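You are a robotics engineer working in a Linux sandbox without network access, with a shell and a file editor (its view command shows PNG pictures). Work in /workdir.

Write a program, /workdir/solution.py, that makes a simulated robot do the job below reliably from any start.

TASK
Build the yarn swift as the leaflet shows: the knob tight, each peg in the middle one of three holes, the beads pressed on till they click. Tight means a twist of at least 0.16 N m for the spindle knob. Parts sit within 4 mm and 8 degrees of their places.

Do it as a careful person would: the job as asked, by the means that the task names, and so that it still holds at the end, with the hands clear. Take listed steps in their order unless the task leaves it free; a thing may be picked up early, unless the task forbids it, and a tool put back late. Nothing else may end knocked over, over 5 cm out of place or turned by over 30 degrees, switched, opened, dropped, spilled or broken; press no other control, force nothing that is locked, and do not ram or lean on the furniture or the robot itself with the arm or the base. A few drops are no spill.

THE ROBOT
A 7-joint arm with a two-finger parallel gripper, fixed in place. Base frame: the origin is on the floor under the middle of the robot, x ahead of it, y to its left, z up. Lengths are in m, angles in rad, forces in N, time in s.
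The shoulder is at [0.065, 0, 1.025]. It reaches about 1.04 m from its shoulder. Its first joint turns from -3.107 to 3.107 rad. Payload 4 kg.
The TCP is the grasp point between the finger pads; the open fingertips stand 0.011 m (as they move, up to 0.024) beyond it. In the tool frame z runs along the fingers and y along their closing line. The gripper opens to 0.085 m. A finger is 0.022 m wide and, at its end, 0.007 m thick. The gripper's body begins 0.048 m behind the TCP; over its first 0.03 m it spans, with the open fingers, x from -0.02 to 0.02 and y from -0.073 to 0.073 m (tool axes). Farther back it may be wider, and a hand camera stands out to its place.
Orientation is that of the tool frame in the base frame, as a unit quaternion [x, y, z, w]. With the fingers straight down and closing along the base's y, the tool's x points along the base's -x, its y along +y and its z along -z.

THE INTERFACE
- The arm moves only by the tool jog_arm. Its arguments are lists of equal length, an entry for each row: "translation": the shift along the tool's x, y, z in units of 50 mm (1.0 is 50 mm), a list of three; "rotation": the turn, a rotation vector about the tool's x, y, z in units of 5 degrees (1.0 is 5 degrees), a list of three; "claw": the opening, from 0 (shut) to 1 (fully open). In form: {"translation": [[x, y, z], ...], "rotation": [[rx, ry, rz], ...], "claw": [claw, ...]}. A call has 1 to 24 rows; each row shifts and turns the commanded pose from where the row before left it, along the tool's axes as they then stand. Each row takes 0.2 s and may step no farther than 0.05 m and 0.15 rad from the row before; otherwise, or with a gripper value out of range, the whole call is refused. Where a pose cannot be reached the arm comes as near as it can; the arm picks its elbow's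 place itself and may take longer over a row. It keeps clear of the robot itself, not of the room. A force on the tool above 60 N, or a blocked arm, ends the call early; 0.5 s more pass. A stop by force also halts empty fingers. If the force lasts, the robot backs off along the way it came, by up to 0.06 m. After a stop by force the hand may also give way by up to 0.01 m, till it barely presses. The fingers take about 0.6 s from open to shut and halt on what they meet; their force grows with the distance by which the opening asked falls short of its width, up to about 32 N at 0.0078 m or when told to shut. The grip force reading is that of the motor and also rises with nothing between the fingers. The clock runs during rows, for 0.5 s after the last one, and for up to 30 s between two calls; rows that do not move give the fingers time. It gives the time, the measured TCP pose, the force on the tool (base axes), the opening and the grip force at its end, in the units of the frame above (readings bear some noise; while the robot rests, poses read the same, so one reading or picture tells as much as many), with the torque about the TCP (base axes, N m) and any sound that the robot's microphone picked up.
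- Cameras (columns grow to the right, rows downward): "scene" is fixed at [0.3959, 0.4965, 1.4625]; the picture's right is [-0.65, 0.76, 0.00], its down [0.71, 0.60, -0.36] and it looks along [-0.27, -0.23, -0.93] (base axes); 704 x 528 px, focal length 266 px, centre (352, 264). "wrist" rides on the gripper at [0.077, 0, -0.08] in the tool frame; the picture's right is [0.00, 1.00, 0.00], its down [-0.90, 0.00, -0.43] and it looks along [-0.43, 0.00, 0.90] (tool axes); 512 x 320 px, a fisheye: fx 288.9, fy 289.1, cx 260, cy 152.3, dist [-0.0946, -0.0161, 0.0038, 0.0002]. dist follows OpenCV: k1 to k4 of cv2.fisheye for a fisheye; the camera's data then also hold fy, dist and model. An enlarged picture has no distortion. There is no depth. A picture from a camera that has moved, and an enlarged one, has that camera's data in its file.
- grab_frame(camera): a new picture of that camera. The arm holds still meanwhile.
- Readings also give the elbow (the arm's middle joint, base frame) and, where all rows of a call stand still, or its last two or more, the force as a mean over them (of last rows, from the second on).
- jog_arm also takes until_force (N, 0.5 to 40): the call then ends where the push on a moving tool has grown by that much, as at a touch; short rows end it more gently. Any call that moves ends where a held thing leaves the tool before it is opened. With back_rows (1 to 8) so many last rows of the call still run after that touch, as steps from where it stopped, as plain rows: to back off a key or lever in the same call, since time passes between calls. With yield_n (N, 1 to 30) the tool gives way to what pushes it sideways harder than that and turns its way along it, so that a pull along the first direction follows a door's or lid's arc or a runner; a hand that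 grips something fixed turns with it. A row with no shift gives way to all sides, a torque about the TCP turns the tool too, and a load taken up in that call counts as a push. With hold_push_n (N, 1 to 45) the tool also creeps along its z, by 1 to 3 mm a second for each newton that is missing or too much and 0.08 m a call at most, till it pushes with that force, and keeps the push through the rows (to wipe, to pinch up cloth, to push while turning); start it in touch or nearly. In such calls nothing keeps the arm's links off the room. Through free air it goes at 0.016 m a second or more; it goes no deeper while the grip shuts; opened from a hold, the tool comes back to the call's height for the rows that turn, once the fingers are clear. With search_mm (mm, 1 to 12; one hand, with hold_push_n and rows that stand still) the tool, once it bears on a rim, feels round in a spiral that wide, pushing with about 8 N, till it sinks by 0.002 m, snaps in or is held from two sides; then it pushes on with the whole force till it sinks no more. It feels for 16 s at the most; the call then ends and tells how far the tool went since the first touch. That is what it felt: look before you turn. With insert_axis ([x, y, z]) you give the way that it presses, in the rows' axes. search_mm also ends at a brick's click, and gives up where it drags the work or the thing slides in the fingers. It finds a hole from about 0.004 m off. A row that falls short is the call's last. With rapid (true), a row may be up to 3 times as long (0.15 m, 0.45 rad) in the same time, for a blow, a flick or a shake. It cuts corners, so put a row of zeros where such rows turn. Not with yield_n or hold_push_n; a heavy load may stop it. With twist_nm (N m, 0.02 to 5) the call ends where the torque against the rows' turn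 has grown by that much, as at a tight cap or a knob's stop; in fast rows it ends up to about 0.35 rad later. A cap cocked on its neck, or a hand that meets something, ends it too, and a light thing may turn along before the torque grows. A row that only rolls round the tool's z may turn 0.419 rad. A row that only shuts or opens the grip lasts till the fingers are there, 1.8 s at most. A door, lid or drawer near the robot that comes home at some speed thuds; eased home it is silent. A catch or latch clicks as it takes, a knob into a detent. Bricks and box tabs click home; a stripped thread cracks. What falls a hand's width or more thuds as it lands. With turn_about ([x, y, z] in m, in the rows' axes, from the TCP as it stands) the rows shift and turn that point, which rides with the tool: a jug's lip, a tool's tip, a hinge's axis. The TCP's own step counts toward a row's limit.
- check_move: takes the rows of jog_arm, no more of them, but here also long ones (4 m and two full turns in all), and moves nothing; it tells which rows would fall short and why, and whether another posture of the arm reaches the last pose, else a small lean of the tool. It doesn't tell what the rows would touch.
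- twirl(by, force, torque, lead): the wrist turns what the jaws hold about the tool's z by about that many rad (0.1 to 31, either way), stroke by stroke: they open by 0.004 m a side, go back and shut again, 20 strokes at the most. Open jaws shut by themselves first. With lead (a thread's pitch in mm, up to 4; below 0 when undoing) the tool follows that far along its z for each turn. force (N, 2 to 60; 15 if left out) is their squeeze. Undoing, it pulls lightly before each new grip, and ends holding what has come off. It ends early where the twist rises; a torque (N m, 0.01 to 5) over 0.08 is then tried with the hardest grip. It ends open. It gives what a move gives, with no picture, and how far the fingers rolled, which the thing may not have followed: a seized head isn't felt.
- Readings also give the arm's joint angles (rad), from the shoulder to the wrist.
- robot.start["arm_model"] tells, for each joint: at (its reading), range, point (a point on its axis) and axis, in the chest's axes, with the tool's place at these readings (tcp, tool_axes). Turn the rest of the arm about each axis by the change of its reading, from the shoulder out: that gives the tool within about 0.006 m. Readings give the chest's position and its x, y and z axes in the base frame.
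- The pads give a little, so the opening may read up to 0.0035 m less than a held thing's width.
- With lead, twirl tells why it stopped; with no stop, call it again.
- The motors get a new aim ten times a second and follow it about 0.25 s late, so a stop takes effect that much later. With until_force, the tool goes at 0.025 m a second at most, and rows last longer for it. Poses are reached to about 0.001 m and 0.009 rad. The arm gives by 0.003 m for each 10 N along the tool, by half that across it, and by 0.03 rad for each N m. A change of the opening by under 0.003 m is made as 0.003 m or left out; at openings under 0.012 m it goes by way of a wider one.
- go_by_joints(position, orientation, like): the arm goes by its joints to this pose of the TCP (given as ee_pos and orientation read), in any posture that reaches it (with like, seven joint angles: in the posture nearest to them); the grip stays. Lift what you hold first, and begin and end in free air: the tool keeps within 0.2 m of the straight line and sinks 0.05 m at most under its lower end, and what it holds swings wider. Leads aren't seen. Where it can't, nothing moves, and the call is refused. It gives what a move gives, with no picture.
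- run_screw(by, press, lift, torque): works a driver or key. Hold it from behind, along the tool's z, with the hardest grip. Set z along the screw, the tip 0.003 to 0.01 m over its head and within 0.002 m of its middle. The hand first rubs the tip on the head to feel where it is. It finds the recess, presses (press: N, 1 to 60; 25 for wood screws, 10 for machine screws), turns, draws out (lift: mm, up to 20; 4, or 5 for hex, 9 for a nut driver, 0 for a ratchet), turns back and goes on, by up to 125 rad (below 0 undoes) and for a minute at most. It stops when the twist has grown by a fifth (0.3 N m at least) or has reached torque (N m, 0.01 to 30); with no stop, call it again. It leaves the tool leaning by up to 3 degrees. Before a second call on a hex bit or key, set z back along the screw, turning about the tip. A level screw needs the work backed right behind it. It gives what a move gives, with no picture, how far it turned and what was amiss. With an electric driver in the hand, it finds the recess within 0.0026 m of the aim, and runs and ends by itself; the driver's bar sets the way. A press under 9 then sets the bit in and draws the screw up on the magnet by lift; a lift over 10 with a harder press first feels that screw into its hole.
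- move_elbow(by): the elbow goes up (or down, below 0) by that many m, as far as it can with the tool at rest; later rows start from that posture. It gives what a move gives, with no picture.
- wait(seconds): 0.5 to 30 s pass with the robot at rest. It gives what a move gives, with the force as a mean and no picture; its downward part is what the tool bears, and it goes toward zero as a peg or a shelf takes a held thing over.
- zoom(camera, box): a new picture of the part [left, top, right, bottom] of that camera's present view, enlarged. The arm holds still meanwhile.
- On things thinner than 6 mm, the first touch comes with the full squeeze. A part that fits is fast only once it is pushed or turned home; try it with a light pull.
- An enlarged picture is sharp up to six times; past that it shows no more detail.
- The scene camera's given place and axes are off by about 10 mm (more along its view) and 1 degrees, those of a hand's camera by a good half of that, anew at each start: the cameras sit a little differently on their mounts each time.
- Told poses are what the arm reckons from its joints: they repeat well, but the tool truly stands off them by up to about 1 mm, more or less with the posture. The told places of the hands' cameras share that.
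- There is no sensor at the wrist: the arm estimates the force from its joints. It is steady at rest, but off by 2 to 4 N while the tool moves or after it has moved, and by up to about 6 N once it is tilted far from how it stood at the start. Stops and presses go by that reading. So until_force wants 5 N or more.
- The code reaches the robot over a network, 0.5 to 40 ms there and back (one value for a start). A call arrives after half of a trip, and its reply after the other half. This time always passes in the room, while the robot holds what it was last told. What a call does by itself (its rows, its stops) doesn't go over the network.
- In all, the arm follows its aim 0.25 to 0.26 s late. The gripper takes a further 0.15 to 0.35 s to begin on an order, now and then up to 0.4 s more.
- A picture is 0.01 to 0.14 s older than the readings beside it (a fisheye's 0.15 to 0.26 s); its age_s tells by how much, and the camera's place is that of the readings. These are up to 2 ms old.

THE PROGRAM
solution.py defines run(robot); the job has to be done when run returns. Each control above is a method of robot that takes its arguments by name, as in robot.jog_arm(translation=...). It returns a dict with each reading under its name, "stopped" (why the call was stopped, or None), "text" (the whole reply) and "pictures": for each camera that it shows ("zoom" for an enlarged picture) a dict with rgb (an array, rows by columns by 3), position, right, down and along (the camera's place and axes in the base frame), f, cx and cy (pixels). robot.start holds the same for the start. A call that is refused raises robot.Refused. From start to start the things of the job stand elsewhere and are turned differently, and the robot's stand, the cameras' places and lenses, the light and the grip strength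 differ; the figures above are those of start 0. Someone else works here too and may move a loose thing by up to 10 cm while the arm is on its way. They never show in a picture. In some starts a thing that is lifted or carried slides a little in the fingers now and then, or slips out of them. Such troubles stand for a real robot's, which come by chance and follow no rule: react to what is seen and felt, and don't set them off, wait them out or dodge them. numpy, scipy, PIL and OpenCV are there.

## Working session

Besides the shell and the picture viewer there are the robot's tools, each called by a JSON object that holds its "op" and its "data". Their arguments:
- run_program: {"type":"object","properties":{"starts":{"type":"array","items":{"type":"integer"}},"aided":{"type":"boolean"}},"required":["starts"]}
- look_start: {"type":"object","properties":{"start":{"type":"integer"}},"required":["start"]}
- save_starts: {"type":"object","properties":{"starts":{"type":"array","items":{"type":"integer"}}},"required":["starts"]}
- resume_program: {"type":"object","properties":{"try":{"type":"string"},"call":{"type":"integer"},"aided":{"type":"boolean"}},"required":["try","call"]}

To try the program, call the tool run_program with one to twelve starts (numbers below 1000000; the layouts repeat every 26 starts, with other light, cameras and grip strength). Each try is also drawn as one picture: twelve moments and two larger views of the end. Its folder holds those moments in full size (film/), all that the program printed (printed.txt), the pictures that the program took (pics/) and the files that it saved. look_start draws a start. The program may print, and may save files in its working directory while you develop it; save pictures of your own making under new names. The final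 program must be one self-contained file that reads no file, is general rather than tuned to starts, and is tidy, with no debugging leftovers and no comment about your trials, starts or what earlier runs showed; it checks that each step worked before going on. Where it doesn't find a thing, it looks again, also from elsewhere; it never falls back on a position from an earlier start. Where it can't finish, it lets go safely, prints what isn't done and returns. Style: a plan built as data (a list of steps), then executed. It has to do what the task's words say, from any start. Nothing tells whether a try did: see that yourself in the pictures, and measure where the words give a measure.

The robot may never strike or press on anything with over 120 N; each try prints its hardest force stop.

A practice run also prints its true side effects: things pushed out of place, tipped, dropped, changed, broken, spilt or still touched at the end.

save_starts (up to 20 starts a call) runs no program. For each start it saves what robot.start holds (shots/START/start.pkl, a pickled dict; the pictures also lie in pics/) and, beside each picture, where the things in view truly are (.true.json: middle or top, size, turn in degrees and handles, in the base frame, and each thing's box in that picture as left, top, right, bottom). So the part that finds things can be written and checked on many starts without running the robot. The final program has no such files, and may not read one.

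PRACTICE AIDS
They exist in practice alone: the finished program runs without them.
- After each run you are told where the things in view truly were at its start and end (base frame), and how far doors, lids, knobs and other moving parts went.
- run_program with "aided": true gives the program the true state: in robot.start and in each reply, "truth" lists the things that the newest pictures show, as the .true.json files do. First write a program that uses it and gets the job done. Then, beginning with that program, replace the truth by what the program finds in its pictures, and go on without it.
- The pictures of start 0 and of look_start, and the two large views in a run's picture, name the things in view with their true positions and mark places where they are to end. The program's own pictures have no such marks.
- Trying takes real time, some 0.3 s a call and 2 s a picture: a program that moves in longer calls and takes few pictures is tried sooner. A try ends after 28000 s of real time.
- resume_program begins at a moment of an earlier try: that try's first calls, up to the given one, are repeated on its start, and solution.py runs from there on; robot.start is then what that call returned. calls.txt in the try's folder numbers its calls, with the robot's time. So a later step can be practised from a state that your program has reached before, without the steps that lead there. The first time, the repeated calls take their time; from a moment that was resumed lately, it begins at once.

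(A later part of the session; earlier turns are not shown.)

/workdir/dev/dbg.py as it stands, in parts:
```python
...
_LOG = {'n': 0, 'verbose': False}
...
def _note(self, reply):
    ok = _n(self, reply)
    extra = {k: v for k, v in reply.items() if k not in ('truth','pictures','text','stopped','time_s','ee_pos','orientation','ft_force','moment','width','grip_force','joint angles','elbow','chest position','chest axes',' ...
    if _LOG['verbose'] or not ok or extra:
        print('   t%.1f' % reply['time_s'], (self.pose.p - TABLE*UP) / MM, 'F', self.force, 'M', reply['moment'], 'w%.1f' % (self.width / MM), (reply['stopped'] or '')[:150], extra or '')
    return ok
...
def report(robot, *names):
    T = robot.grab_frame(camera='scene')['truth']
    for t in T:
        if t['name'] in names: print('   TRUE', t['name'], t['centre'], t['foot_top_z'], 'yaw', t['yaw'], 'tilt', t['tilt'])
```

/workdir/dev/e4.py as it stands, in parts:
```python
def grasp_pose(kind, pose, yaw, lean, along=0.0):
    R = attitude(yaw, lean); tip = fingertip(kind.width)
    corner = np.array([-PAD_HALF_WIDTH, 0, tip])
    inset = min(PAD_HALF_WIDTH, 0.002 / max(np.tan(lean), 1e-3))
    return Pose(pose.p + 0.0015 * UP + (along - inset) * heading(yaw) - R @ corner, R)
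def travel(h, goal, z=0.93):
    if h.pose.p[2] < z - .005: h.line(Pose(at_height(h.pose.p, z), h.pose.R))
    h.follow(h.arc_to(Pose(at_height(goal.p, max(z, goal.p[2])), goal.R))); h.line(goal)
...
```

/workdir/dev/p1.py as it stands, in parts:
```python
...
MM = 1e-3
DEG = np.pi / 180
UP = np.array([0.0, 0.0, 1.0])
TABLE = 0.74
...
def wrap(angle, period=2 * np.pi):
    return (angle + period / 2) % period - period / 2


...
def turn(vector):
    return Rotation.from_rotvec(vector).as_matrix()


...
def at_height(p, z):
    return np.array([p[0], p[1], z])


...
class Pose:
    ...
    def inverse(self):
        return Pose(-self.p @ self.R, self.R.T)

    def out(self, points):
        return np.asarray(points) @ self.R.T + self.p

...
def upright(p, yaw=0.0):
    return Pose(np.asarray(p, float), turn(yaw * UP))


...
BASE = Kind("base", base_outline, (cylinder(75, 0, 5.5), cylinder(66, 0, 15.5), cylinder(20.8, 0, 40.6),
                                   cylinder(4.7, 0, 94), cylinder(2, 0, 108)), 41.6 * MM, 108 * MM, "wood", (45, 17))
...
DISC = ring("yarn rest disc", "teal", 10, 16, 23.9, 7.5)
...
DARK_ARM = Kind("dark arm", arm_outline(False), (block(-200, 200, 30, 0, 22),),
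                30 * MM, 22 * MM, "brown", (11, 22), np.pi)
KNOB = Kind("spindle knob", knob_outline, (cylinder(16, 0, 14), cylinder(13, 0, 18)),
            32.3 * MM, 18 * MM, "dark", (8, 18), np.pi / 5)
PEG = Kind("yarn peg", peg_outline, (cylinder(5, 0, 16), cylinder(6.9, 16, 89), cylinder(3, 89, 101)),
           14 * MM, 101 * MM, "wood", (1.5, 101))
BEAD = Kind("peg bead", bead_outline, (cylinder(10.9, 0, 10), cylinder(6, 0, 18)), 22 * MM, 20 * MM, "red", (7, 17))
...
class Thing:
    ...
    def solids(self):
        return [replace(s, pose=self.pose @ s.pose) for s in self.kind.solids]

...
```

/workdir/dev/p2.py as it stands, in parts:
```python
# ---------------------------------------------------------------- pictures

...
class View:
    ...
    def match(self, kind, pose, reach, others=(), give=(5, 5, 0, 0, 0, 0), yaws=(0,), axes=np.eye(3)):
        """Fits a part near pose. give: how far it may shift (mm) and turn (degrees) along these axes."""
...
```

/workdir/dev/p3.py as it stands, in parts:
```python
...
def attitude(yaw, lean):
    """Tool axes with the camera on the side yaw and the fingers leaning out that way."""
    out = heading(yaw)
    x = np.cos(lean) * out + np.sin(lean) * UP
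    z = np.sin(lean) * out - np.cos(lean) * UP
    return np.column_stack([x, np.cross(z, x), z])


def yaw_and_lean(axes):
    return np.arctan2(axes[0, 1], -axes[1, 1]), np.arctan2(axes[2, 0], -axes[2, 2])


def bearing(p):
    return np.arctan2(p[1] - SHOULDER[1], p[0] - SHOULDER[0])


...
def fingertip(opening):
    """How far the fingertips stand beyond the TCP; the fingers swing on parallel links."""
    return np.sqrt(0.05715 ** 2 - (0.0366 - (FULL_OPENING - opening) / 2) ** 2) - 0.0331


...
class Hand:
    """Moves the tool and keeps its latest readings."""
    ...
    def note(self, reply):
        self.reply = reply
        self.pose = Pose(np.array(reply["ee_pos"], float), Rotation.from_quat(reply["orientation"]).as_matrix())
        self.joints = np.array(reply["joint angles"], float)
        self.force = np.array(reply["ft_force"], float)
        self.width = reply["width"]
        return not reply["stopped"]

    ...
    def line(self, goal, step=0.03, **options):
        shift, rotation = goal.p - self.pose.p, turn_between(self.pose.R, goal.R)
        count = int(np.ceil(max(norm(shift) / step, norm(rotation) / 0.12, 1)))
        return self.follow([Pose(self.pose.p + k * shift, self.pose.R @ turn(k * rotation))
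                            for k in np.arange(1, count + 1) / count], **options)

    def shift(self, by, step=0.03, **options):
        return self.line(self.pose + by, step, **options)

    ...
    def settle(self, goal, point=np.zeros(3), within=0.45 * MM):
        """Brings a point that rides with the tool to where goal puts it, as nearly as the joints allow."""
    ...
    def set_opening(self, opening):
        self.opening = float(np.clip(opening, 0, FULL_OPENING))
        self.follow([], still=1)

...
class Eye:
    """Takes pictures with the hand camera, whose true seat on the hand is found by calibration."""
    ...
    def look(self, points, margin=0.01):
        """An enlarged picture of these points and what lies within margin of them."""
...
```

```bash
cd /workdir; cut -c1-170 runs/007_start0/printed.txt | head -75
```

```text
== ball bearing
   t5.0 [423.1 251.8 189.2] F [ 1.5 -0.5 -0.7] M [0.07, 0.29, 0.07] w54.4  {"joints allow a turn about the tool's z of": [4.189, -4.189]}
   t6.3 [425.  254.   86.6] F [ 0.2 -0.3 -0.6] M [0.0, -0.05, 0.0] w54.4  {"joints allow a turn about the tool's z of": [4.538, -4.538]}
   t7.3 [424.8 253.9  86.5] F [-0.1 -0.3 -0.2] M [0.01, -0.05, -0.01] w54.4  {'mean force': [-0.12, -0.35, -0.15]}
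   v1 ball bearing q0.99 n160 at [426.71 254.47   0.  ] d [-0.29 -0.53  0.  ] rot [0. 0. 0.]
   t9.4 [423.1 252.2  41.7] F [-0.2 -0.6  0.3] M [0.17, 0.01, 0.06] w54.4  {'mean force': [-0.32, -0.17, 0.22], "joints allow a turn about the tool's z of": [4.538, -4.53
   t10.5 [423.8 252.8  41.5] F [ 0.6 -1.2  0.2] M [0.19, 0.11, 0.09] w54.4  {'mean force': [0.57, -1.08, 0.22], "joints allow a turn about the tool's z of": [4.538, -4.53
   t11.8 [423.6 251.1  25.3] F [ 0.6 -1.4  0.7] M [0.17, 0.3, 0.27] w54.4  {"joints allow a turn about the tool's z of": [4.538, -4.538]}
   t12.9 [423.9 253.3  27.4] F [-0.2 -2.4  0.3] M [0.26, 0.06, 0.16] w54.4  {'mean force': [0.01, -2.39, 0.34], "joints allow a turn about the tool's z of": [4.538, -4.53
   t14.1 [423.7 252.6  26.6] F [-0.1 -0.7 -0.9] M [0.07, -0.03, 0.05] w54.4  {'mean force': [-0.13, -1.0, -0.79], "joints allow a turn about the tool's z of": [4.538, -4.
   t15.7 [423.7 252.6  26.7] F [-0.3 -1.2 -1. ] M [0.12, -0.12, 0.07] w39.9  {'mean force': [-0.29, -1.1, -0.98], "joints allow a turn about the tool's z of": [4.538, -4.
width 0.0399 F [-0.3 -1.2 -1. ]
   t17.0 [423.2 252.4  56.3] F [ 1.5  0.6 -0.4] M [-0.14, 0.36, -0.14] w39.9  {"joints allow a turn about the tool's z of": [4.538, -4.363]}
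   t18.5 [423.9 252.6 160.8] F [ 1.   0.7 -0.7] M [-0.06, 0.26, -0.16] w39.9  {"joints allow a turn about the tool's z of": [4.363, -4.363]}
   t20.4 [332.3 453.9 160. ] F [ 1.6 -1.2 -0.4] M [0.19, 0.21, 0.09] w39.9  {"joints allow a turn about the tool's z of": [4.189, -4.189]}
   t21.1 [333.7 452.8 154.3] F [-0.5 -1.3 -0.8] M [0.05, -0.04, 0.05] w39.9  {"joints allow a turn about the tool's z of": [4.189, -4.189]}
   t22.1 [333.6 452.9 154.5] F [-0.6 -1.2 -0.8] M [0.05, -0.05, 0.05] w39.9  {'mean force': [-0.6, -1.29, -0.87]}
   v2 ball bearing q0.95 n154 at [334.92 455.89 127.78] d [-0.66 -0.14 -0.04] rot [ 0.4  -0.23 -0.  ]
   v2 base q0.94 n205 at [361.32 498.99   0.  ] d [ 0.32 -0.01  0.  ] rot [0. 0. 0.]
   t24.4 [360.2 496.  137.4] F [-0.4 -0.7 -0.8] M [0.03, -0.02, -0.03] w39.9  {'mean force': [-0.21, -0.57, -0.73], "joints allow a turn about the tool's z of": [4.014, -
   t25.8 [359.8 497.  129.8] F [-0.9  0.6  1. ] M [-0.19, 0.06, -0.07] w39.9  {"joints allow a turn about the tool's z of": [4.014, -4.014]}
  z [ -0.22   0.57 103.04] F [-0.9  0.6  1. ] M [-0.19, 0.06, -0.07] ok True
   t27.3 [359.7 496.4 122.2] F [1.2 0.4 0. ] M [-0.11, 0.23, 0.07] w39.9  {"joints allow a turn about the tool's z of": [4.014, -4.014]}
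  z [-0.53 -0.17 95.41] F [1.2 0.4 0. ] M [-0.11, 0.23, 0.07] ok True
   t28.8 [360.1 495.9 113.5] F [-0.8 -2.4  1.8] M [-0.14, 0.19, 0.13] w39.9  {"joints allow a turn about the tool's z of": [4.189, -4.014]}
  z [-0.1  -0.4  86.74] F [-0.8 -2.4  1.8] M [-0.14, 0.19, 0.13] ok True
   t30.1 [359.9 495.8 106.3] F [-1.4 -4.4  2.5] M [0.04, 0.08, 0.23] w39.9  {"joints allow a turn about the tool's z of": [4.189, -4.014]}
  z [-0.18 -0.4  79.56] F [-1.4 -4.4  2.5] M [0.04, 0.08, 0.23] ok True
   t31.6 [359.9 495.8  97.9] F [-1.  -5.3  3.3] M [-0.06, 0.48, 0.35] w39.9  {"joints allow a turn about the tool's z of": [4.189, -4.014]}
  z [-0.16 -0.65 71.13] F [-1.  -5.3  3.3] M [-0.06, 0.48, 0.35] ok True
   t33.1 [360.3 495.9  88.4] F [-1.  -4.1 -0.8] M [0.1, 0.32, 0.32] w39.9  {"joints allow a turn about the tool's z of": [4.189, -4.014]}
  z [ 0.19 -0.67 61.62] F [-1.  -4.1 -0.8] M [0.1, 0.32, 0.32] ok True
   t34.5 [360.3 495.9  83.1] F [-2.  -5.2  2.4] M [-0.14, 0.17, 0.19] w39.9  {"joints allow a turn about the tool's z of": [4.189, -4.189]}
  z [ 0.15 -0.41 56.34] F [-2.  -5.2  2.4] M [-0.14, 0.17, 0.19] ok True
   t36.0 [360.3 496.3  73.5] F [-1.6 -6.4  1.3] M [-0.05, 0.09, 0.18] w39.9  {"joints allow a turn about the tool's z of": [4.189, -4.189]}
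  z [ 0.13 -0.09 46.73] F [-1.6 -6.4  1.3] M [-0.05, 0.09, 0.18] ok True
   t37.3 [360.3 496.4  68.8] F [-2.3 -5.5  4.9] M [-0.22, 0.23, 0.17] w39.9  {"joints allow a turn about the tool's z of": [4.189, -4.189]}
  z [ 0.31  0.16 42.06] F [-2.3 -5.5  4.9] M [-0.22, 0.23, 0.17] ok True
   t38.8 [360.4 496.3  68.8] F [ 0.3  0.7 -0.5] M [-0.18, 0.14, 0.05] w52.0  {'mean force': [0.4, 0.44, -0.37], "joints allow a turn about the tool's z of": [4.189, -4.18
   t40.2 [360.5 498.4  96.5] F [ 0.  -0.1  0.1] M [-0.1, 0.12, -0.1] w52.0  {"joints allow a turn about the tool's z of": [4.189, -4.014]}
   t41.1 [350.7 480.9 137.2] F [ 0.9 -0.2  0.1] M [0.02, 0.17, -0.01] w52.0  {"joints allow a turn about the tool's z of": [4.189, -4.014]}
   t42.1 [350.2 481.2 136.8] F [0.9 0.7 0.4] M [-0.07, 0.21, -0.05] w52.0  {'mean force': [0.92, 0.73, 0.33]}
   v3 ball bearing q1.00 n117 at [362.01 499.53  41.91] d [0.7  0.54 1.41] rot [0. 0. 0.]
   TRUE swift base [0.362, 0.5, 0.794] [0.74, 0.848] yaw 44.0 tilt 0
   TRUE ball bearing [0.362, 0.5, 0.787] [0.782, 0.793] yaw 175.0 tilt 0
== thrust washer
   t43.2 [350.6 481.1 190.3] F [ 1.  -1.7 -0.7] M [0.06, 0.1, -0.01] w63.9  {"joints allow a turn about the tool's z of": [4.014, -4.014]}
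   t45.8 [472.  171.1 190.5] F [ 1.4  0.3 -0.7] M [0.01, 0.21, 0.05] w63.9  {"joints allow a turn about the tool's z of": [4.189, -4.189]}
   t47.1 [472.8 171.2  85.5] F [-0.1 -0.8  0.7] M [0.04, 0.0, 0.12] w63.9  {"joints allow a turn about the tool's z of": [4.538, -4.538]}
   t48.1 [472.6 171.   85.4] F [ 0.4 -0.4  0.4] M [0.02, 0.07, 0.1] w63.9  {'mean force': [0.32, -0.43, 0.44]}
   v4 thrust washer q0.97 n80 at [474.04 171.85   0.  ] d [-0.96 -0.15  0.  ] rot [0. 0. 0.]
   t50.2 [470.8 171.4  39.6] F [ 0.9 -1.1  0.6] M [0.14, 0.13, 0.12] w63.9  {'mean force': [1.06, -1.04, 0.58], "joints allow a turn about the tool's z of": [4.538, -4.53
   t51.3 [471.8 170.4  39.5] F [ 1.4 -0.8  0.5] M [0.05, 0.23, 0.05] w63.9  {'mean force': [1.32, -0.89, 0.52], "joints allow a turn about the tool's z of": [4.538, -4.53
   t52.4 [471.8 170.4  39.6] F [ 1.4 -1.   0.4] M [0.07, 0.22, 0.07] w63.9  {'mean force': [1.31, -0.91, 0.54], "joints allow a turn about the tool's z of": [4.538, -4.53
   t53.5 [471.2 170.2  40.8] F [ 0.8 -1.3  0.9] M [0.07, 0.15, 0.08] w63.9  {'mean force': [0.79, -1.26, 0.81], "joints allow a turn about the tool's z of": [4.538, -4.53
   t54.9 [470.7 170.8  24.6] F [ 1.3 -0.8  1.7] M [0.04, 0.31, 0.22] w63.9  {"joints allow a turn about the tool's z of": [4.712, -4.538]}
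   t56.0 [470.9 170.8  25.1] F [ 1.4 -0.9  1.6] M [0.06, 0.32, 0.21] w63.9  {'mean force': [1.37, -0.94, 1.7], "joints allow a turn about the tool's z of": [4.712, -4.538
   t57.6 [471.  170.5  25.2] F [ 0.2 -1.1  0.6] M [0.16, 0.09, 0.13] w50.0  {'mean force': [0.87, -0.87, 1.38], "joints allow a turn about the tool's z of": [4.712, -4.53
width 0.05 F [ 0.2 -1.1  0.6]
   t58.9 [471.  171.   54.9] F [ 0.9 -2.8  1.7] M [0.25, 0.19, -0.03] w50.0  {"joints allow a turn about the tool's z of": [4.538, -4.538]}
   t60.4 [471.  170.8 160.1] F [ 2.1 -0.5  1.8] M [0.02, 0.45, 0.1] w50.0  {"joints allow a turn about the tool's z of": [4.363, -4.363]}
   t63.5 [333.8 453.3 158.6] F [-0.6 -1.2  0. ] M [0.14, -0.15, -0.08] w50.0  {"joints allow a turn about the tool's z of": [4.189, -4.014]}
   t64.9 [333.2 454.1 153.9] F [ 0.2 -1.8  1.8] M [0.04, 0.1, 0.11] w50.0  {"joints allow a turn about the tool's z of": [4.189, -4.189]}
   t66.0 [333.3 454.  153.8] F [ 0.4 -1.9  1.7] M [0.06, 0.11, 0.13] w50.0  {'mean force': [0.37, -1.75, 1.71]}
   v5 thrust washer q0.92 n76 at [335.02 457.08 128.81] d [0.05 0.39 0.23] rot [ 0.21 -0.07  0.  ]
   v5 base q0.84 n154 at [361.64 499.73   0.  ] d [0.32 0.74 0.  ] rot [0. 0. 0.]
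   t68.2 [360.  495.9 136. ] F [0.3 0.  0.9] M [-0.09, 0.05, 0.0] w50.0  {'mean force': [0.02, -0.23, 0.76], "joints allow a turn about the tool's z of": [4.014, -4.014]}
   t69.3 [359.2 496.3 135.8] F [ 0.4 -0.6 -0.2] M [0.01, -0.03, -0.03] w50.0  {'mean force': [0.43, -0.6, -0.16], "joints allow a turn about the tool's z of": [4.014, -4.
   t70.5 [359.9 497.2 135.7] F [-0.4 -0.6  0.4] M [0.03, -0.06, -0.1] w50.0  {'mean force': [-0.3, -0.66, 0.46], "joints allow a turn about the tool's z of": [4.014, -4.0
   t71.9 [360.3 496.5 128.4] F [ 1.7 -1.1  0. ] M [0.1, 0.27, 0.19] w50.0  {"joints allow a turn about the tool's z of": [4.014, -4.014]}
  z [  0.23   0.04 103.42] F [ 1.7 -1.1  0. ] M [0.1, 0.27, 0.19] ok True
   t73.5 [360.  496.3 119.3] F [-1.1  0.   1.1] M [-0.11, -0.06, -0.05] w50.0  {"joints allow a turn about the tool's z of": [4.014, -4.014]}
  z [-0.03 -0.24 94.31] F [-1.1  0.   1.1] M [-0.11, -0.06, -0.05] ok True
   t74.8 [360.  496.5 112.5] F [ 0.4 -1.7  2. ] M [0.03, 0.13, 0.18] w50.0  {"joints allow a turn about the tool's z of": [4.189, -4.014]}
  z [ 0.14 -0.12 87.51] F [ 0.4 -1.7  2. ] M [0.03, 0.13, 0.18] ok True
```

```bash
cd /workdir; sed -i "s/'chest axes','arm_model')}/'chest axes','arm_model','mean force','stops so far') and not k.startswith('joints allow')}/" dev/dbg.py; sed -n '76,$p' runs/007_start0/printed.txt | sed -e "s/{.*//" | awk '/^   t/ && !/stop/ {next} {print}' | cut -c1-210 | grep -v "^  z.*True" ; grep -n "stopped" -B3 -A3 runs/007_start0/printed.txt | sed -e "s/{.*//" | cut -c1-250 | head -30
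```

```text
   v6 thrust washer q1.00 n48 at [361.51 499.75  53.16] d [-0.13  0.02  1.66] rot [0. 0. 0.]
   TRUE swift base [0.362, 0.5, 0.794] [0.74, 0.848] yaw 44.0 tilt 0
   TRUE thrust washer [0.362, 0.5, 0.797] [0.793, 0.802] yaw 63.0 tilt 0
== pale arm
   v7 pale arm q0.99 n86 at [241.96 419.45   0.  ] d [-0.04 -0.55  0.  ] rot [ 0.    0.   -0.17]
width 0.0299 F [ 0.6 -1.1 -1.6]
   v8 pale arm q0.89 n110 at [352.11 538.06 129.15] d [-0.26  0.07  0.68] rot [ 0.61 -0.12 -0.04]
   v8 base q0.93 n100 at [361.83 499.53   0.  ] d [ 0.19 -0.2   0.  ] rot [0. 0. 0.]
   v9 pale arm q0.94 n50 at [362.3  499.85  62.76] d [0.47 0.32 2.26] rot [ 0.  0. -0.]
   TRUE swift base [0.362, 0.5, 0.794] [0.74, 0.848] yaw 44.0 tilt 0
   TRUE pale arm [0.362, 0.5, 0.813] [0.802, 0.824] yaw -166.0 tilt 0
== dark arm
   v10 dark arm q0.60 n68 at [168.47 381.12   0.  ] d [0.47 0.12 0.  ] rot [ 0.    0.   -0.28]
width 0.0299 F [-1.3  0.6 -0.5]
   v11 dark arm q0.85 n93 at [323.09 490.01 129.07] d [-0.26 -0.12  0.12] rot [0.34 0.23 0.28]
   v11 base q0.75 n83 at [361.57 499.83   0.  ] d [-0.26  0.3   0.  ] rot [0. 0. 0.]
   v11 pale arm q0.84 n185 at [362.03 500.    62.76] d [-0.27  0.15  0.  ] rot [0.   0.   0.04]
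   t160.8 [369.9 466.2  99.5] F [-0.6 -0.8  0.7] M [0.08, -0.09, 0.14] w29.9 stopped in row 4: the force on the tool changed by as much as was asked; the commanded pose now lies on the row's line, as far along 
  z [-0.39 -0.36 72.83] F [-0.6 -0.8  0.7] M [0.08, -0.09, 0.14] ok False
   v12 dark arm q0.55 n49 at [361.9  500.72  66.79] d [0.33 0.88 6.29] rot [ 0.   0.  -0.1]
   TRUE swift base [0.362, 0.5, 0.794] [0.74, 0.848] yaw 44.0 tilt 0
   TRUE dark arm [0.361, 0.5, 0.822] [0.81, 0.835] yaw -76.0 tilt 6
== brass collar
   v13 brass collar q0.84 n80 at [430.71 380.93   0.  ] d [-0.29 -0.07  0.  ] rot [0. 0. 0.]
   t175.1 [435.7 380.6  60.8] F [ 0.9 -2.3  0.3] M [0.28, 0.16, 0.16] w50.8 stopped in row 4: the force on the tool passed its limit at 64 N (the readings are from after the stop); the commanded pose is now the
width 0.0352 F [ 0.8 -1.7  3.3]
   v14 brass collar q0.94 n70 at [335.52 456.62 127.65] d [-0.85 -0.16 -0.05] rot [ 0.59 -0.49  0.  ]
   v14 base q0.51 n77 at [361.69 499.95   0.  ] d [0.12 0.12 0.  ] rot [0. 0. 0.]
   v15 brass collar q1.00 n48 at [361.66 500.18  84.52] d [-0.03  0.23  2.02] rot [0. 0. 0.]
   TRUE swift base [0.362, 0.5, 0.794] [0.74, 0.848] yaw 44.0 tilt 0
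   TRUE brass collar [0.362, 0.5, 0.83] [0.824, 0.836] yaw -74.0 tilt 0
166-  z [ 0.57 -0.49 79.18] F [-1.2  0.5 -0.6] M [-0.21, -0.19, 0.24] ok True
167-   t159.5 [369.8 466.4  99.9] F [-1.  -1.   0.9] M [0.12, -0.07, 0.18] w29.9  
168-  z [-0.3  -0.32 72.97] F [-1.  -1.   0.9] M [0.12, -0.07, 0.18] ok True
169:   t160.8 [369.9 466.2  99.5] F [-0.6 -0.8  0.7] M [0.08, -0.09, 0.14] w29.9 stopped in row 4: the force on the tool changed by as much as was asked; the commanded pose now lies on the row's line, as far along as the tool got 
170-  z [-0.39 -0.36 72.83] F [-0.6 -0.8  0.7] M [0.08, -0.09, 0.14] ok False
171-   t162.0 [369.8 466.3  99.5] F [-1.3  0.  -1.4] M [0.01, -0.22, 0.12] w42.3  
172-   t163.3 [369.5 466.3 128.9] F [-0.7  0.  -0.6] M [-0.12, -0.15, -0.01] w42.3  
--
182-   t171.8 [427.3 379.8  86.2] F [0.7 0.1 0.9] M [-0.05, 0.16, 0.05] w50.3  
183-   v13 brass collar q0.84 n80 at [430.71 380.93   0.  ] d [-0.29 -0.07  0.  ] rot [0. 0. 0.]
184-   t173.8 [434.7 380.2  63.9] F [ 3.4 -7.9 34.6] M [0.51, 1.48, 0.37] w52.4  
185:   t175.1 [435.7 380.6  60.8] F [ 0.9 -2.3  0.3] M [0.28, 0.16, 0.16] w50.8 stopped in row 4: the force on the tool passed its limit at 64 N (the readings are from after the stop); the commanded pose is now the measured one 
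186-   t177.5 [429.2 378.2  27.5] F [ 0.2 -0.8  1.2] M [0.0, 0.08, 0.17] w50.3  
187-   t178.6 [427.  379.3  27.8] F [ 1.6 -0.4  0.9] M [0.08, 0.28, 0.11] w50.3  
188-   t179.7 [426.6 379.4  27.9] F [ 0.8 -1.7  3.3] M [0.09, 0.34, 0.1] w35.2  
```

```bash
cd /workdir; tail -2 runs/007_start0/calls.txt; sed -n '1,8p' dev/e4.py > dev/e5.py; cat >> dev/e5.py <<'E'
def run(robot):
    h = Hand(robot) if 0 else None
    import types
    S = dict(robot.start); S['pictures'] = robot.grab_frame(camera='wrist')['pictures']; r = robot.wait(seconds=.5); S.update({k: v for k, v in r.items() if k != 'pictures'}); robot.start.update(S)
    h = Hand(robot); e = Eye(h)
    m = np.array([-0.67,0.06,-3.53,7.09,-0.21,4.41]) / 1e3; e.correction = Pose(m[:3], turn(m[3:])); e.bias = np.array([.5,.7,.4]) * MM
    base = Thing(BASE, upright([.3617,.5,TABLE])); az = bearing(base.pose.p)
    k = KNOB; t = Thing(k, upright([.485,.331,TABLE], -41*DEG)); lean = 0
    yaw = -54*DEG + np.pi/2; yaw += wrap(t.pose.yaw - yaw, k.period); h.opening = k.width + .014
    travel(h, grasp_pose(k, t.pose, yaw, lean) + .06 * UP)
    t.pose = e.look(t.top, .05).match(k, t.pose, .008, give=(5,5,0,0,0,10)).pose
    yaw += wrap(t.pose.yaw - yaw, k.period)
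    g = grasp_pose(k, t.pose, yaw, lean)
    h.line(g + .022 * UP, until_force=8); h.settle(g + .022 * UP); h.line(g, .004, until_force=8); h.settle(g); h.set_opening(0)
    hold = h.pose.inverse() @ upright(t.pose.p, yaw); print('width', h.width, 'F', h.force)
    h.shift(.03 * UP, .01)
    goal = upright(at_height(base.pose.p, TABLE + .108), az)
    travel(h, (goal + (.02 * UP - .04 * goal.R[:, 0])) @ hold.inverse(), .9)
    v = e.look([base.pose.p, (h.pose @ hold).p], .08)
    cur = h.pose @ hold
    cur = v.match(k, cur, .006, give=(5,2,3,1,5,2), axes=cur.R).pose; hold = h.pose.inverse() @ cur
    arms = [Thing(DARK_ARM, upright(base.pose.p + .062*UP, a*DEG)).solids()[0] for a in (169, 79)]
    base.pose = v.match(BASE, base.pose, .008, Thing(k, cur).solids() + arms).pose
    goal = Pose(at_height(base.pose.p, TABLE + .111), goal.R)
    h.settle(goal @ hold.inverse(), hold.p)
    _LOG['verbose'] = True
    h.shift(-.016 * UP, .001, until_force=6); print('knob z', ((h.pose @ hold).p - base.pose.p) / MM)
    for i in range(4):
        r = robot.twirl(by=20, force=15, torque=0.22, lead=1.0); h.note(r); print(r['text'].split('chest axes')[-1][60:])
        report(robot, 'spindle knob', 'swift base', 'pale arm')
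        if r['stopped']: break
E
cat dev/p1.py dev/p2.py dev/p3.py dev/dbg.py dev/e5.py > solution.py
```

```text
161 203.7 s zoom
162 203.8 s grab_frame
```

{"op": "resume_program", "data": {"try": "007_start0", "call": 162, "aided": true}}

```text
start 0: the program ran to its end; ended at 409 s after 26 calls; force stops 1, the hardest at 64 N; side effects: none; picture: runs/008_start0/film.png
truly, at the start (base frame, m): swift base middle [0.361, 0.499, 0.794], turned 44.0 degrees; ball bearing middle [0.427, 0.255, 0.745], turned 151.0 degrees; thrust washer middle [0.475, 0.172, 0.744], turned 26.0 degrees; brass collar middle [0.431, 0.381, 0.746], turned -102.0 degrees; pale arm middle [0.242, 0.42, 0.751], turned -42.0 degrees; dark arm middle [0.168, 0.381, 0.751], turned -42.0 degrees; yarn peg middle [0.571, 0.198, 0.795], turned 159.0 degrees; yarn rest disc middle [0.28, 0.619, 0.745], turned 57.0 degrees; yarn peg middle [0.589, 0.245, 0.795], turned 159.0 degrees; yarn rest disc middle [0.183, 0.705, 0.745], turned -26.0 degrees; yarn peg middle [0.618, 0.18, 0.795], turned 159.0 degrees; yarn rest disc middle [0.233, 0.546, 0.745], turned 42.0 degrees; yarn peg middle [0.636, 0.227, 0.795], turned 159.0 degrees; yarn rest disc middle [0.074, 0.616, 0.745], turned -55.0 degrees; spindle knob middle [0.485, 0.331, 0.749], turned -41.0 degrees; peg bead middle [0.154, 0.608, 0.75], turned 49.0 degrees
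truly, at the end (base frame, m): swift base middle [0.362, 0.5, 0.794], turned 44.0 degrees; thrust washer middle [0.362, 0.5, 0.797], turned 58.0 degrees; brass collar middle [0.362, 0.5, 0.83], turned -74.0 degrees; pale arm middle [0.362, 0.5, 0.813], turned 169.0 degrees; dark arm middle [0.362, 0.5, 0.813], turned -102.0 degrees; yarn peg middle [0.571, 0.198, 0.795], turned 159.0 degrees; yarn rest disc middle [0.28, 0.619, 0.745], turned 57.0 degrees; yarn peg middle [0.589, 0.245, 0.795], turned 159.0 degrees; yarn rest disc middle [0.183, 0.705, 0.745], turned -26.0 degrees; yarn peg middle [0.618, 0.18, 0.795], turned 159.0 degrees; yarn rest disc middle [0.233, 0.546, 0.745], turned 42.0 degrees; yarn peg middle [0.636, 0.227, 0.795], turned 159.0 degrees; yarn rest disc middle [0.074, 0.616, 0.745], turned -55.0 degrees; spindle knob middle [0.362, 0.5, 0.846], turned -19.0 degrees; peg bead middle [0.154, 0.608, 0.75], turned 49.0 degrees; peg bead middle [0.205, 0.776, 0.75], turned -163.0 degrees
   t204.9 [349.6 480.7 179.3] F [ 0.6 -1.1  0.4] M [0.05, 0.12, 0.03] w48.5  {'taken': ''}
   v1 spindle knob q0.38 n100 at [484.53 329.93   0.  ] d [-0.47 -1.07  0.  ] rot [0.   0.   1.87]
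width 0.0328 F [-1.1  0.6  2.1]
   v2 spindle knob q0.74 n95 at [341.03 466.73 129.  ] d [-0.14  1.06  0.6 ] rot [0.01 0.27 9.09]
   v2 base q0.90 n100 at [361.56 499.83   0.  ] d [-0.14 -0.17  0.  ] rot [0. 0. 0.]
   t228.9 [361.4 498.9 128.2] F [-1.6 -2.   1.3] M [0.14, -0.28, 0.19] w32.8 stopped in row 12: the force on the tool changed by as much as was asked; the commanded pose now lies on the row's line, as far along as the tool got {'stopped in row 12': "the force on the tool changed by as much as was asked; the commanded pose now lies on the row's line, as far along as the tool got"}
knob z [  0.19  -0.17 103.5 ]
   t294.0 [362.1 499.6 127.6] F [-0.2 -0.8 -0.4] M [0.11, -0.12, 0.1] w49.1  {'fingers rolled': 15.708, 'strokes': 6}
so far: 1, the hardest at 64 N
fingers rolled: 15.708
strokes: 6
   TRUE swift base [0.362, 0.5, 0.794] [0.74, 0.848] yaw 44.0 tilt 0
   TRUE pale arm [0.362, 0.5, 0.813] [0.802, 0.824] yaw 169.0 tilt 0
   TRUE spindle knob [0.362, 0.5, 0.849] [0.84, 0.858] yaw 155.0 tilt 0
   t354.4 [362.2 499.6 126. ] F [ 0.5  1.  -0.9] M [-0.21, -0.08, 0.01] w50.3  {'fingers rolled': 12.566, 'strokes': 5}
so far: 1, the hardest at 64 N
fingers rolled: 12.566
strokes: 5
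   TRUE swift base [0.362, 0.5, 0.794] [0.74, 0.848] yaw 44.0 tilt 0
   TRUE pale arm [0.362, 0.5, 0.813] [0.802, 0.824] yaw 169.0 tilt 0
   TRUE spindle knob [0.362, 0.5, 0.847] [0.838, 0.856] yaw 155.0 tilt 0
   t409.1 [362.1 499.7 124.9] F [-0.5 -1.   1.1] M [0.17, -0.13, 0.12] w50.3 the twist at the wrist rose to the torque asked for {'fingers rolled': 8.762, 'strokes': 5}
so far: 1, the hardest at 64 N
fingers rolled: 8.762
strokes: 5
stopped: the twist at the wrist rose to the torque asked for
   TRUE swift base [0.362, 0.5, 0.794] [0.74, 0.848] yaw 44.0 tilt 0
   TRUE pale arm [0.362, 0.5, 0.813] [0.802, 0.824] yaw 169.0 tilt 0
   TRUE spindle knob [0.362, 0.5, 0.846] [0.837, 0.855] yaw -19.0 tilt 0
```

```bash
cd /workdir; cut -c1-420 runs/008*/printed.txt | head -22
```

```text
   t204.9 [349.6 480.7 179.3] F [ 0.6 -1.1  0.4] M [0.05, 0.12, 0.03] w48.5  {'taken': ''}
   v1 spindle knob q0.38 n100 at [484.53 329.93   0.  ] d [-0.47 -1.07  0.  ] rot [0.   0.   1.87]
width 0.0328 F [-1.1  0.6  2.1]
   v2 spindle knob q0.74 n95 at [341.03 466.73 129.  ] d [-0.14  1.06  0.6 ] rot [0.01 0.27 9.09]
   v2 base q0.90 n100 at [361.56 499.83   0.  ] d [-0.14 -0.17  0.  ] rot [0. 0. 0.]
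   t228.9 [361.4 498.9 128.2] F [-1.6 -2.   1.3] M [0.14, -0.28, 0.19] w32.8 stopped in row 12: the force on the tool changed by as much as was asked; the commanded pose now lies on the row's line, as far along as the tool got {'stopped in row 12': "the force on the tool changed by as much as was asked; the commanded pose now lies on the row's line, as far along as the tool got"}
knob z [  0.19  -0.17 103.5 ]
   t294.0 [362.1 499.6 127.6] F [-0.2 -0.8 -0.4] M [0.11, -0.12, 0.1] w49.1  {'fingers rolled': 15.708, 'strokes': 6}
so far: 1, the hardest at 64 N
fingers rolled: 15.708
strokes: 6
   TRUE swift base [0.362, 0.5, 0.794] [0.74, 0.848] yaw 44.0 tilt 0
   TRUE pale arm [0.362, 0.5, 0.813] [0.802, 0.824] yaw 169.0 tilt 0
   TRUE spindle knob [0.362, 0.5, 0.849] [0.84, 0.858] yaw 155.0 tilt 0
   t354.4 [362.2 499.6 126. ] F [ 0.5  1.  -0.9] M [-0.21, -0.08, 0.01] w50.3  {'fingers rolled': 12.566, 'strokes': 5}
so far: 1, the hardest at 64 N
fingers rolled: 12.566
strokes: 5
   TRUE swift base [0.362, 0.5, 0.794] [0.74, 0.848] yaw 44.0 tilt 0
   TRUE pale arm [0.362, 0.5, 0.813] [0.802, 0.824] yaw 169.0 tilt 0
   TRUE spindle knob [0.362, 0.5, 0.847] [0.838, 0.856] yaw 155.0 tilt 0
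   t409.1 [362.1 499.7 124.9] F [-0.5 -1.   1.1] M [0.17, -0.13, 0.12] w50.3 the twist at the wrist rose to the torque asked for {'fingers rolled': 8.762, 'strokes': 5}
```

```bash
cd /workdir; tail -2 runs/008_start0/calls.txt; sed -i "s/ and not k.startswith('joints allow')}/ and not k.startswith(('joints allow','stopped in','taken'))}/; s/(reply\['stopped'\] or '')\[:150\]/(reply['stopped'] or '')[:70]/" dev/dbg.py; sed -n '1,8p' dev/e4.py > dev/e6.py; cat >> dev/e6.py <<'E'
def run(robot):
    S = dict(robot.start); S['pictures'] = robot.grab_frame(camera='wrist')['pictures']; r = robot.wait(seconds=.5); S.update({k: v for k, v in r.items() if k != 'pictures'}); robot.start.update(S)
    h = Hand(robot); e = Eye(h); h.opening = .05
    m = np.array([-0.67,0.06,-3.53,7.09,-0.21,4.41]) / 1e3; e.correction = Pose(m[:3], turn(m[3:])); e.bias = np.array([.5,.7,.4]) * MM
    knobpose = h.pose; h.shift(.06*UP)
    base = Thing(BASE, upright([.3617,.5,TABLE]))
    arm = Thing(DARK_ARM, upright(base.pose.p + .062*UP, -102*DEG))
    peg = None
    for k, at, lean in ((PEG, (.571,.198,.745), 20), (DISC, (.074,.616,.74), 30), (BEAD, (.205,.776,.74), 25)):
        print('==', k.name); lean *= DEG
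        t = Thing(k, upright(at)); yaw = bearing(t.pose.p); h.opening = k.width + .014
        def gp():
            if k is PEG:
                R = attitude(yaw, lean); return Pose(t.pose.p + .072*UP - R @ [0,0,fingertip(k.width)-.012], R)
            return grasp_pose(k, t.pose, yaw, lean)
        travel(h, gp() + .06 * UP, .96)
        t.pose = e.look([t.top, t.pose.p], .03).match(k, t.pose, .005).pose
        g = gp(); up = .045 if k is PEG else .022
        h.settle(g + up * UP); h.line(g, .004, until_force=8); h.settle(g); h.set_opening(0)
        hold = h.pose.inverse() @ upright(t.pose.p, yaw); print('width', h.width, 'F', h.force)
        h.shift(.02 * UP, .004); print('F', h.force)
        tgt = arm.pose.out([.14,0,.022]) if k is PEG else peg.top
        goal = upright(tgt, bearing(tgt))
        travel(h, (goal + (.02 * UP - (.035 + k.width/2) * goal.R[:, 0])) @ hold.inverse(), .97)
        cur = h.pose @ hold
        v = e.look([tgt, cur.p, cur.out(k.height*UP)], .045 if k is PEG else .03)
        cur = v.match(k, cur, .004, give=(5,2,3,1,5,0), axes=cur.R).pose; hold = h.pose.inverse() @ cur
        if k is PEG:
            arm.pose = v.match(DARK_ARM, arm.pose, .006, Thing(k, cur).solids(), give=(5,5,0,0,0,3)).pose; tgt = arm.pose.out([.14,0,.022])
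        else:
            peg.pose = v.match(PEG, peg.pose, .005, Thing(k, cur).solids(), give=(3,3,0,1,1,0)).pose; tgt = peg.top
        goal = Pose(tgt + .003*UP, goal.R)
        h.settle(goal @ hold.inverse(), hold.p)
        seat = {PEG: -16, DISC: -85, BEAD: -12}[k]; z = 3
        while z > seat - (8 if k is not DISC else 1):
            z = max(z - (12 if k is DISC else 2), seat - (8 if k is not DISC else 1))
            ok = h.shift(-(.002 if k is not DISC else .012) * UP, .002 if k is not DISC else .004, still=1) if k is not DISC else h.line(Pose(tgt + z*MM*UP, goal.R) @ hold.inverse(), .004, until_force=8)
            print('  z', z, ((h.pose @ hold).p - tgt) / MM, 'F', h.force, 'ok', ok)
            if not ok or h.force[2] > 25: break
        h.set_opening(k.width + .012); h.shift((.1 if k is DISC else .04) * UP, .01); h.line(h.pose + (.02 * UP - .02 * goal.R[:, 0]))
        t.pose = Pose(tgt + seat*MM*UP, goal.R)
        t.pose = e.look([t.top, t.pose.p], .03).match(k, t.pose, .004, give=(3,3,5,1,1,0)).pose
        if k is PEG: peg = t
        T = robot.grab_frame(camera='scene')['truth']
        for x in T:
            if x['centre'][2] > .8 and x['name'] in (k.name, 'dark arm') or x['name'] == 'swift base': print('   TRUE', x['name'], x['centre'], x['foot_top_z'], x['yaw'], x['tilt'])
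    h.opening = .05; travel(h, Pose(knobpose.p + .03*UP, attitude(yaw_and_lean(knobpose.R)[0], 0)), .97); h.line(knobpose, .005); h.settle(knobpose); h.set_opening(0)
    print('w', h.width)
    for i in range(16):
        h.note(robot.jog_arm(translation=[[0,0,0]]*2, rotation=[[0,0,.3 if i < 6 else 1.2], [0,0,0]], claw=[0,0])); print(i, 'yaw %.1f' % (yaw_and_lean(h.pose.R)[0]/DEG), h.reply['moment'], h.width)
    h.set_opening(.05); h.shift(.06*UP)
E
cat dev/p1.py dev/p2.py dev/p3.py dev/dbg.py dev/e6.py > solution.py
```

```text
187 409.1 s twirl
188 409.1 s grab_frame
```

{"op": "resume_program", "data": {"try": "008_start0", "call": 188, "aided": true}}

```text
start 0: the program ran to its end; ended at 569 s after 131 calls; force stops 0; side effects: none; picture: runs/009_start0/film.png
truly, at the start (base frame, m): swift base middle [0.361, 0.499, 0.794], turned 44.0 degrees; ball bearing middle [0.427, 0.255, 0.745], turned 151.0 degrees; thrust washer middle [0.475, 0.172, 0.744], turned 26.0 degrees; brass collar middle [0.431, 0.381, 0.746], turned -102.0 degrees; pale arm middle [0.242, 0.42, 0.751], turned -42.0 degrees; dark arm middle [0.168, 0.381, 0.751], turned -42.0 degrees; yarn peg middle [0.571, 0.198, 0.795], turned 159.0 degrees; yarn rest disc middle [0.28, 0.619, 0.745], turned 57.0 degrees; yarn peg middle [0.589, 0.245, 0.795], turned 159.0 degrees; yarn rest disc middle [0.183, 0.705, 0.745], turned -26.0 degrees; yarn peg middle [0.618, 0.18, 0.795], turned 159.0 degrees; yarn rest disc middle [0.233, 0.546, 0.745], turned 42.0 degrees; yarn peg middle [0.636, 0.227, 0.795], turned 159.0 degrees; yarn rest disc middle [0.074, 0.616, 0.745], turned -55.0 degrees; spindle knob middle [0.485, 0.331, 0.749], turned -41.0 degrees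; peg bead middle [0.154, 0.608, 0.75], turned 49.0 degrees
truly, at the end (base frame, m): swift base middle [0.362, 0.5, 0.794], turned 44.0 degrees; brass collar middle [0.362, 0.5, 0.83], turned -75.0 degrees; pale arm middle [0.362, 0.5, 0.813], turned 168.0 degrees; dark arm middle [0.362, 0.5, 0.813], turned -103.0 degrees; yarn peg middle [0.331, 0.364, 0.857], turned -179.0 degrees; yarn rest disc middle [0.28, 0.619, 0.745], turned 57.0 degrees; yarn peg middle [0.589, 0.245, 0.795], turned 159.0 degrees; yarn rest disc middle [0.183, 0.705, 0.745], turned -26.0 degrees; yarn peg middle [0.618, 0.18, 0.795], turned 159.0 degrees; yarn rest disc middle [0.233, 0.546, 0.745], turned 42.0 degrees; yarn peg middle [0.636, 0.227, 0.795], turned 159.0 degrees; yarn rest disc middle [0.331, 0.364, 0.829], turned -91.0 degrees; spindle knob middle [0.362, 0.5, 0.846], turned -25.0 degrees; peg bead middle [0.154, 0.608, 0.75], turned 49.0 degrees; peg bead middle [0.331, 0.363, 0.91], turned 170.0 degrees; peg bead middle [0.114, 0.68, 0.75], turned -112.0 degrees
 ok True
  z -45 [  0.19  -0.12 -44.84] F [2.9 1.1 1.1] ok True
  z -57 [  0.01  -0.43 -56.52] F [ 0.9  1.2 -0.4] ok True
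  z -69 [  0.1    0.03 -69.35] F [ 1.6 -0.6  1.4] ok True
  z -81 [ -0.46  -0.56 -81.24] F [ 0.2 -0.7  0.8] ok True
  z -86 [ -0.21   1.56 -85.63] F [ 1.  -1.9  0.2] ok True
   v6 yarn rest disc q0.65 n80 at [331.61 363.16  84.36] d [-0.14  1.19 -2.02] rot [-0.3   2.24 -0.  ]
   TRUE swift base [0.362, 0.5, 0.794] [0.74, 0.848] 44.0 0
   TRUE dark arm [0.362, 0.5, 0.813] [0.802, 0.824] -102.0 0
   TRUE yarn rest disc [0.332, 0.363, 0.829] [0.824, 0.834] -90.0 0
== peg bead
   v7 peg bead q0.75 n60 at [205.09 775.74   0.  ] d [ 0.09 -0.26  0.  ] rot [0. 0. 0.]
width 0.0216 F [0.  1.8 0. ]
F [ 0.7  0.1 -1.7]
   v8 peg bead q0.87 n45 at [304.61 325.97 191.91] d [0.2  0.2  0.11] rot [ 1.41 -1.52 -0.01]
   v8 yarn peg q0.85 n116 at [331.83 363.16  70.38] d [-0.36  0.37 -0.  ] rot [-0.05  0.03 -0.  ]
  z 1 [ 0.1  -0.07  0.59] F [-0.3  0.1  2.4] ok True
  z -1 [ 0.08 -0.34 -1.52] F [ 0.7 -0.8  2.4] ok True
  z -3 [ 0.1  -0.27 -3.51] F [0.7 0.9 1. ] ok True
  z -5 [ 0.2  -0.27 -4.71] F [0.3 0.6 1. ] ok True
  z -7 [ 0.   -0.57 -7.01] F [1.6 0.  1.4] ok True
  z -9 [-0.22 -0.64 -9.62] F [ 0.2 -1.   2. ] ok True
  z -11 [ -0.2   -0.57 -11.51] F [ 0.9 -1.4  1.8] ok True
  z -13 [ -0.2   -0.47 -13.31] F [ 0.7 -1.3  1.1] ok True
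  z -15 [ -0.2   -0.27 -14.61] F [-0.2 -2.3  3.2] ok True
  z -17 [ -0.27  -0.5  -15.3 ] F [-0.5 -2.8  4.6] ok True
  z -19 [ -0.12  -0.46 -15.7 ] F [-0.6 -3.   6.5] ok True
  z -20 [  0.65  -0.29 -16.49] F [-1.2 -2.5  8.4] ok True
   v9 peg bead q0.97 n68 at [331.41 363.05 162.22] d [-0.04  0.62  2.84] rot [-0.22  0.73  0.  ]
   TRUE swift base [0.362, 0.5, 0.794] [0.74, 0.848] 44.0 0
   TRUE dark arm [0.362, 0.5, 0.813] [0.802, 0.824] -102.0 0
   TRUE peg bead [0.331, 0.363, 0.91] [0.9, 0.921] 170.0 0
w 0.0332
0 yaw -65.3 [0.05, 0.12, 0.59] 0.0332
1 yaw -66.9 [0.11, 0.17, 0.54] 0.0332
2 yaw -68.5 [0.17, 0.0, 0.47] 0.0332
3 yaw -69.9 [0.31, 0.08, 0.49] 0.0332
4 yaw -70.6 [0.41, -0.01, 0.7] 0.0332
5 yaw -72.2 [0.28, -0.1, 0.79] 0.0337
6 yaw -78.2 [0.38, -0.21, 0.86] 0.0337
7 yaw -84.7 [0.26, -0.3, 0.59] 0.034
8 yaw -90.9 [0.02, -0.06, 0.59] 0.0337
9 yaw -96.8 [0.29, -0.14, 0.5] 0.0337
10 yaw -102.3 [0.06, -0.14, 0.81] 0.0337
11 yaw -108.4 [0.13, -0.34, 0.73] 0.0337
12 yaw -114.7 [0.29, -0.33, 0.65] 0.034
13 yaw -120.8 [0.05, -0.45, 0.5] 0.0337
14 yaw -126.9 [-0.05, -0.4, 0.44] 0.0337
15 yaw -132.1 [0.25, -0.11, 0.75] 0.0337
```

```bash
cd /workdir; cut -c1-200 runs/009*/printed.txt | head -70
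```

```text
== yarn peg
   v1 yarn peg q0.81 n116 at [570.38 197.6    5.  ] d [-0.62 -0.4   0.  ] rot [0. 0. 0.]
width 0.0139 F [ 0.5 -0.3  0.6]
F [-0.4 -1.  -1.3]
   v2 yarn peg q0.61 n94 at [308.67 329.74 105.16] d [1.16 0.23 1.78] rot [ 0.17 -0.3   0.  ]
   v2 dark arm q0.97 n153 at [362.41 500.12  62.  ] d [0.71 0.12 0.  ] rot [ 0.    0.   -0.11]
  z 1 [0.07 0.34 0.89] F [-0.7  0.   0.3] ok True
  z -1 [ 0.07  0.34 -0.21] F [-0.2 -0.3 -0.1] ok True
  z -3 [ 0.27  0.34 -2.11] F [-2.  -1.4  0.6] ok True
  z -5 [ 0.37  0.14 -3.41] F [-1.3 -0.1  0.3] ok True
  z -7 [ 0.37 -0.06 -6.01] F [ 0.   0.  -1.1] ok True
  z -9 [ 0.57 -0.06 -8.31] F [ 0.4  0.4 -0.6] ok True
  z -11 [  0.67  -0.16 -10.71] F [-0.4  0.7 -0.1] ok True
  z -13 [  0.77   0.04 -11.41] F [-0.9 -0.1  0.3] ok True
  z -15 [  0.97   0.04 -13.71] F [ 0.  -1.5  2.5] ok True
  z -17 [  0.97   0.24 -15.41] F [ 0.2 -0.9  0.2] ok True
  z -19 [  0.87   0.04 -17.51] F [ 0.1 -0.8  1.7] ok True
  z -21 [  0.97  -0.26 -19.11] F [ 0.2 -1.6  2.8] ok True
  z -23 [  0.81   0.11 -20.02] F [-0.2 -3.4  5.2] ok True
  z -24 [  1.48  -0.34 -20.83] F [-0.6 -3.9  7.9] ok True
   v3 yarn peg q0.73 n116 at [332.23 363.08  70.38] d [-0.8  -0.15  2.38] rot [0.11 0.13 0.  ]
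   TRUE swift base [0.362, 0.5, 0.794] [0.74, 0.848] 44.0 0
   TRUE dark arm [0.362, 0.5, 0.813] [0.802, 0.824] -102.0 0
   TRUE yarn peg [0.332, 0.363, 0.857] [0.807, 0.908] -179.0 0
== yarn rest disc
   v4 yarn rest disc q0.94 n80 at [ 74.28 615.52   0.  ] d [ 0.28 -0.48  0.  ] rot [0. 0. 0.]
width 0.0476 F [ 0.6 -1.5 -0.4]
F [ 0.   0.1 -0.2]
   v5 yarn rest disc q0.96 n74 at [296.66 315.2  191.26] d [-0.33 -0.03  0.35] rot [ 0.08  0.01 -0.  ]
   v5 yarn peg q0.89 n116 at [332.19 362.78  70.38] d [-0.04 -0.3   0.  ] rot [ 0.36 -0.38  0.  ]
  z -9 [-0.04 -0.63 -9.03] F [ 1.4 -1.2  0.1] ok True
  z -21 [  0.14   1.24 -20.64] F [ 0.7 -0.5  3.5] ok True
  z -33 [ -0.28   0.08 -33.75] F [ 0.9 -0.7  1.9] ok True
  z -45 [  0.19  -0.12 -44.84] F [2.9 1.1 1.1] ok True
  z -57 [  0.01  -0.43 -56.52] F [ 0.9  1.2 -0.4] ok True
  z -69 [  0.1    0.03 -69.35] F [ 1.6 -0.6  1.4] ok True
  z -81 [ -0.46  -0.56 -81.24] F [ 0.2 -0.7  0.8] ok True
  z -86 [ -0.21   1.56 -85.63] F [ 1.  -1.9  0.2] ok True
   v6 yarn rest disc q0.65 n80 at [331.61 363.16  84.36] d [-0.14  1.19 -2.02] rot [-0.3   2.24 -0.  ]
   TRUE swift base [0.362, 0.5, 0.794] [0.74, 0.848] 44.0 0
   TRUE dark arm [0.362, 0.5, 0.813] [0.802, 0.824] -102.0 0
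   TRUE yarn rest disc [0.332, 0.363, 0.829] [0.824, 0.834] -90.0 0
== peg bead
   v7 peg bead q0.75 n60 at [205.09 775.74   0.  ] d [ 0.09 -0.26  0.  ] rot [0. 0. 0.]
width 0.0216 F [0.  1.8 0. ]
F [ 0.7  0.1 -1.7]
   v8 peg bead q0.87 n45 at [304.61 325.97 191.91] d [0.2  0.2  0.11] rot [ 1.41 -1.52 -0.01]
   v8 yarn peg q0.85 n116 at [331.83 363.16  70.38] d [-0.36  0.37 -0.  ] rot [-0.05  0.03 -0.  ]
  z 1 [ 0.1  -0.07  0.59] F [-0.3  0.1  2.4] ok True
  z -1 [ 0.08 -0.34 -1.52] F [ 0.7 -0.8  2.4] ok True
  z -3 [ 0.1  -0.27 -3.51] F [0.7 0.9 1. ] ok True
  z -5 [ 0.2  -0.27 -4.71] F [0.3 0.6 1. ] ok True
  z -7 [ 0.   -0.57 -7.01] F [1.6 0.  1.4] ok True
  z -9 [-0.22 -0.64 -9.62] F [ 0.2 -1.   2. ] ok True
  z -11 [ -0.2   -0.57 -11.51] F [ 0.9 -1.4  1.8] ok True
  z -13 [ -0.2   -0.47 -13.31] F [ 0.7 -1.3  1.1] ok True
  z -15 [ -0.2   -0.27 -14.61] F [-0.2 -2.3  3.2] ok True
  z -17 [ -0.27  -0.5  -15.3 ] F [-0.5 -2.8  4.6] ok True
  z -19 [ -0.12  -0.46 -15.7 ] F [-0.6 -3.   6.5] ok True
  z -20 [  0.65  -0.29 -16.49] F [-1.2 -2.5  8.4] ok True
   v9 peg bead q0.97 n68 at [331.41 363.05 162.22] d [-0.04  0.62  2.84] rot [-0.22  0.73  0.  ]
   TRUE swift base [0.362, 0.5, 0.794] [0.74, 0.848] 44.0 0
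   TRUE dark arm [0.362, 0.5, 0.813] [0.802, 0.824] -102.0 0
   TRUE peg bead [0.331, 0.363, 0.91] [0.9, 0.921] 170.0 0
w 0.0332
0 yaw -65.3 [0.05, 0.12, 0.59] 0.0332
1 yaw -66.9 [0.11, 0.17, 0.54] 0.0332
2 yaw -68.5 [0.17, 0.0, 0.47] 0.0332
3 yaw -69.9 [0.31, 0.08, 0.49] 0.0332
4 yaw -70.6 [0.41, -0.01, 0.7] 0.0332
```

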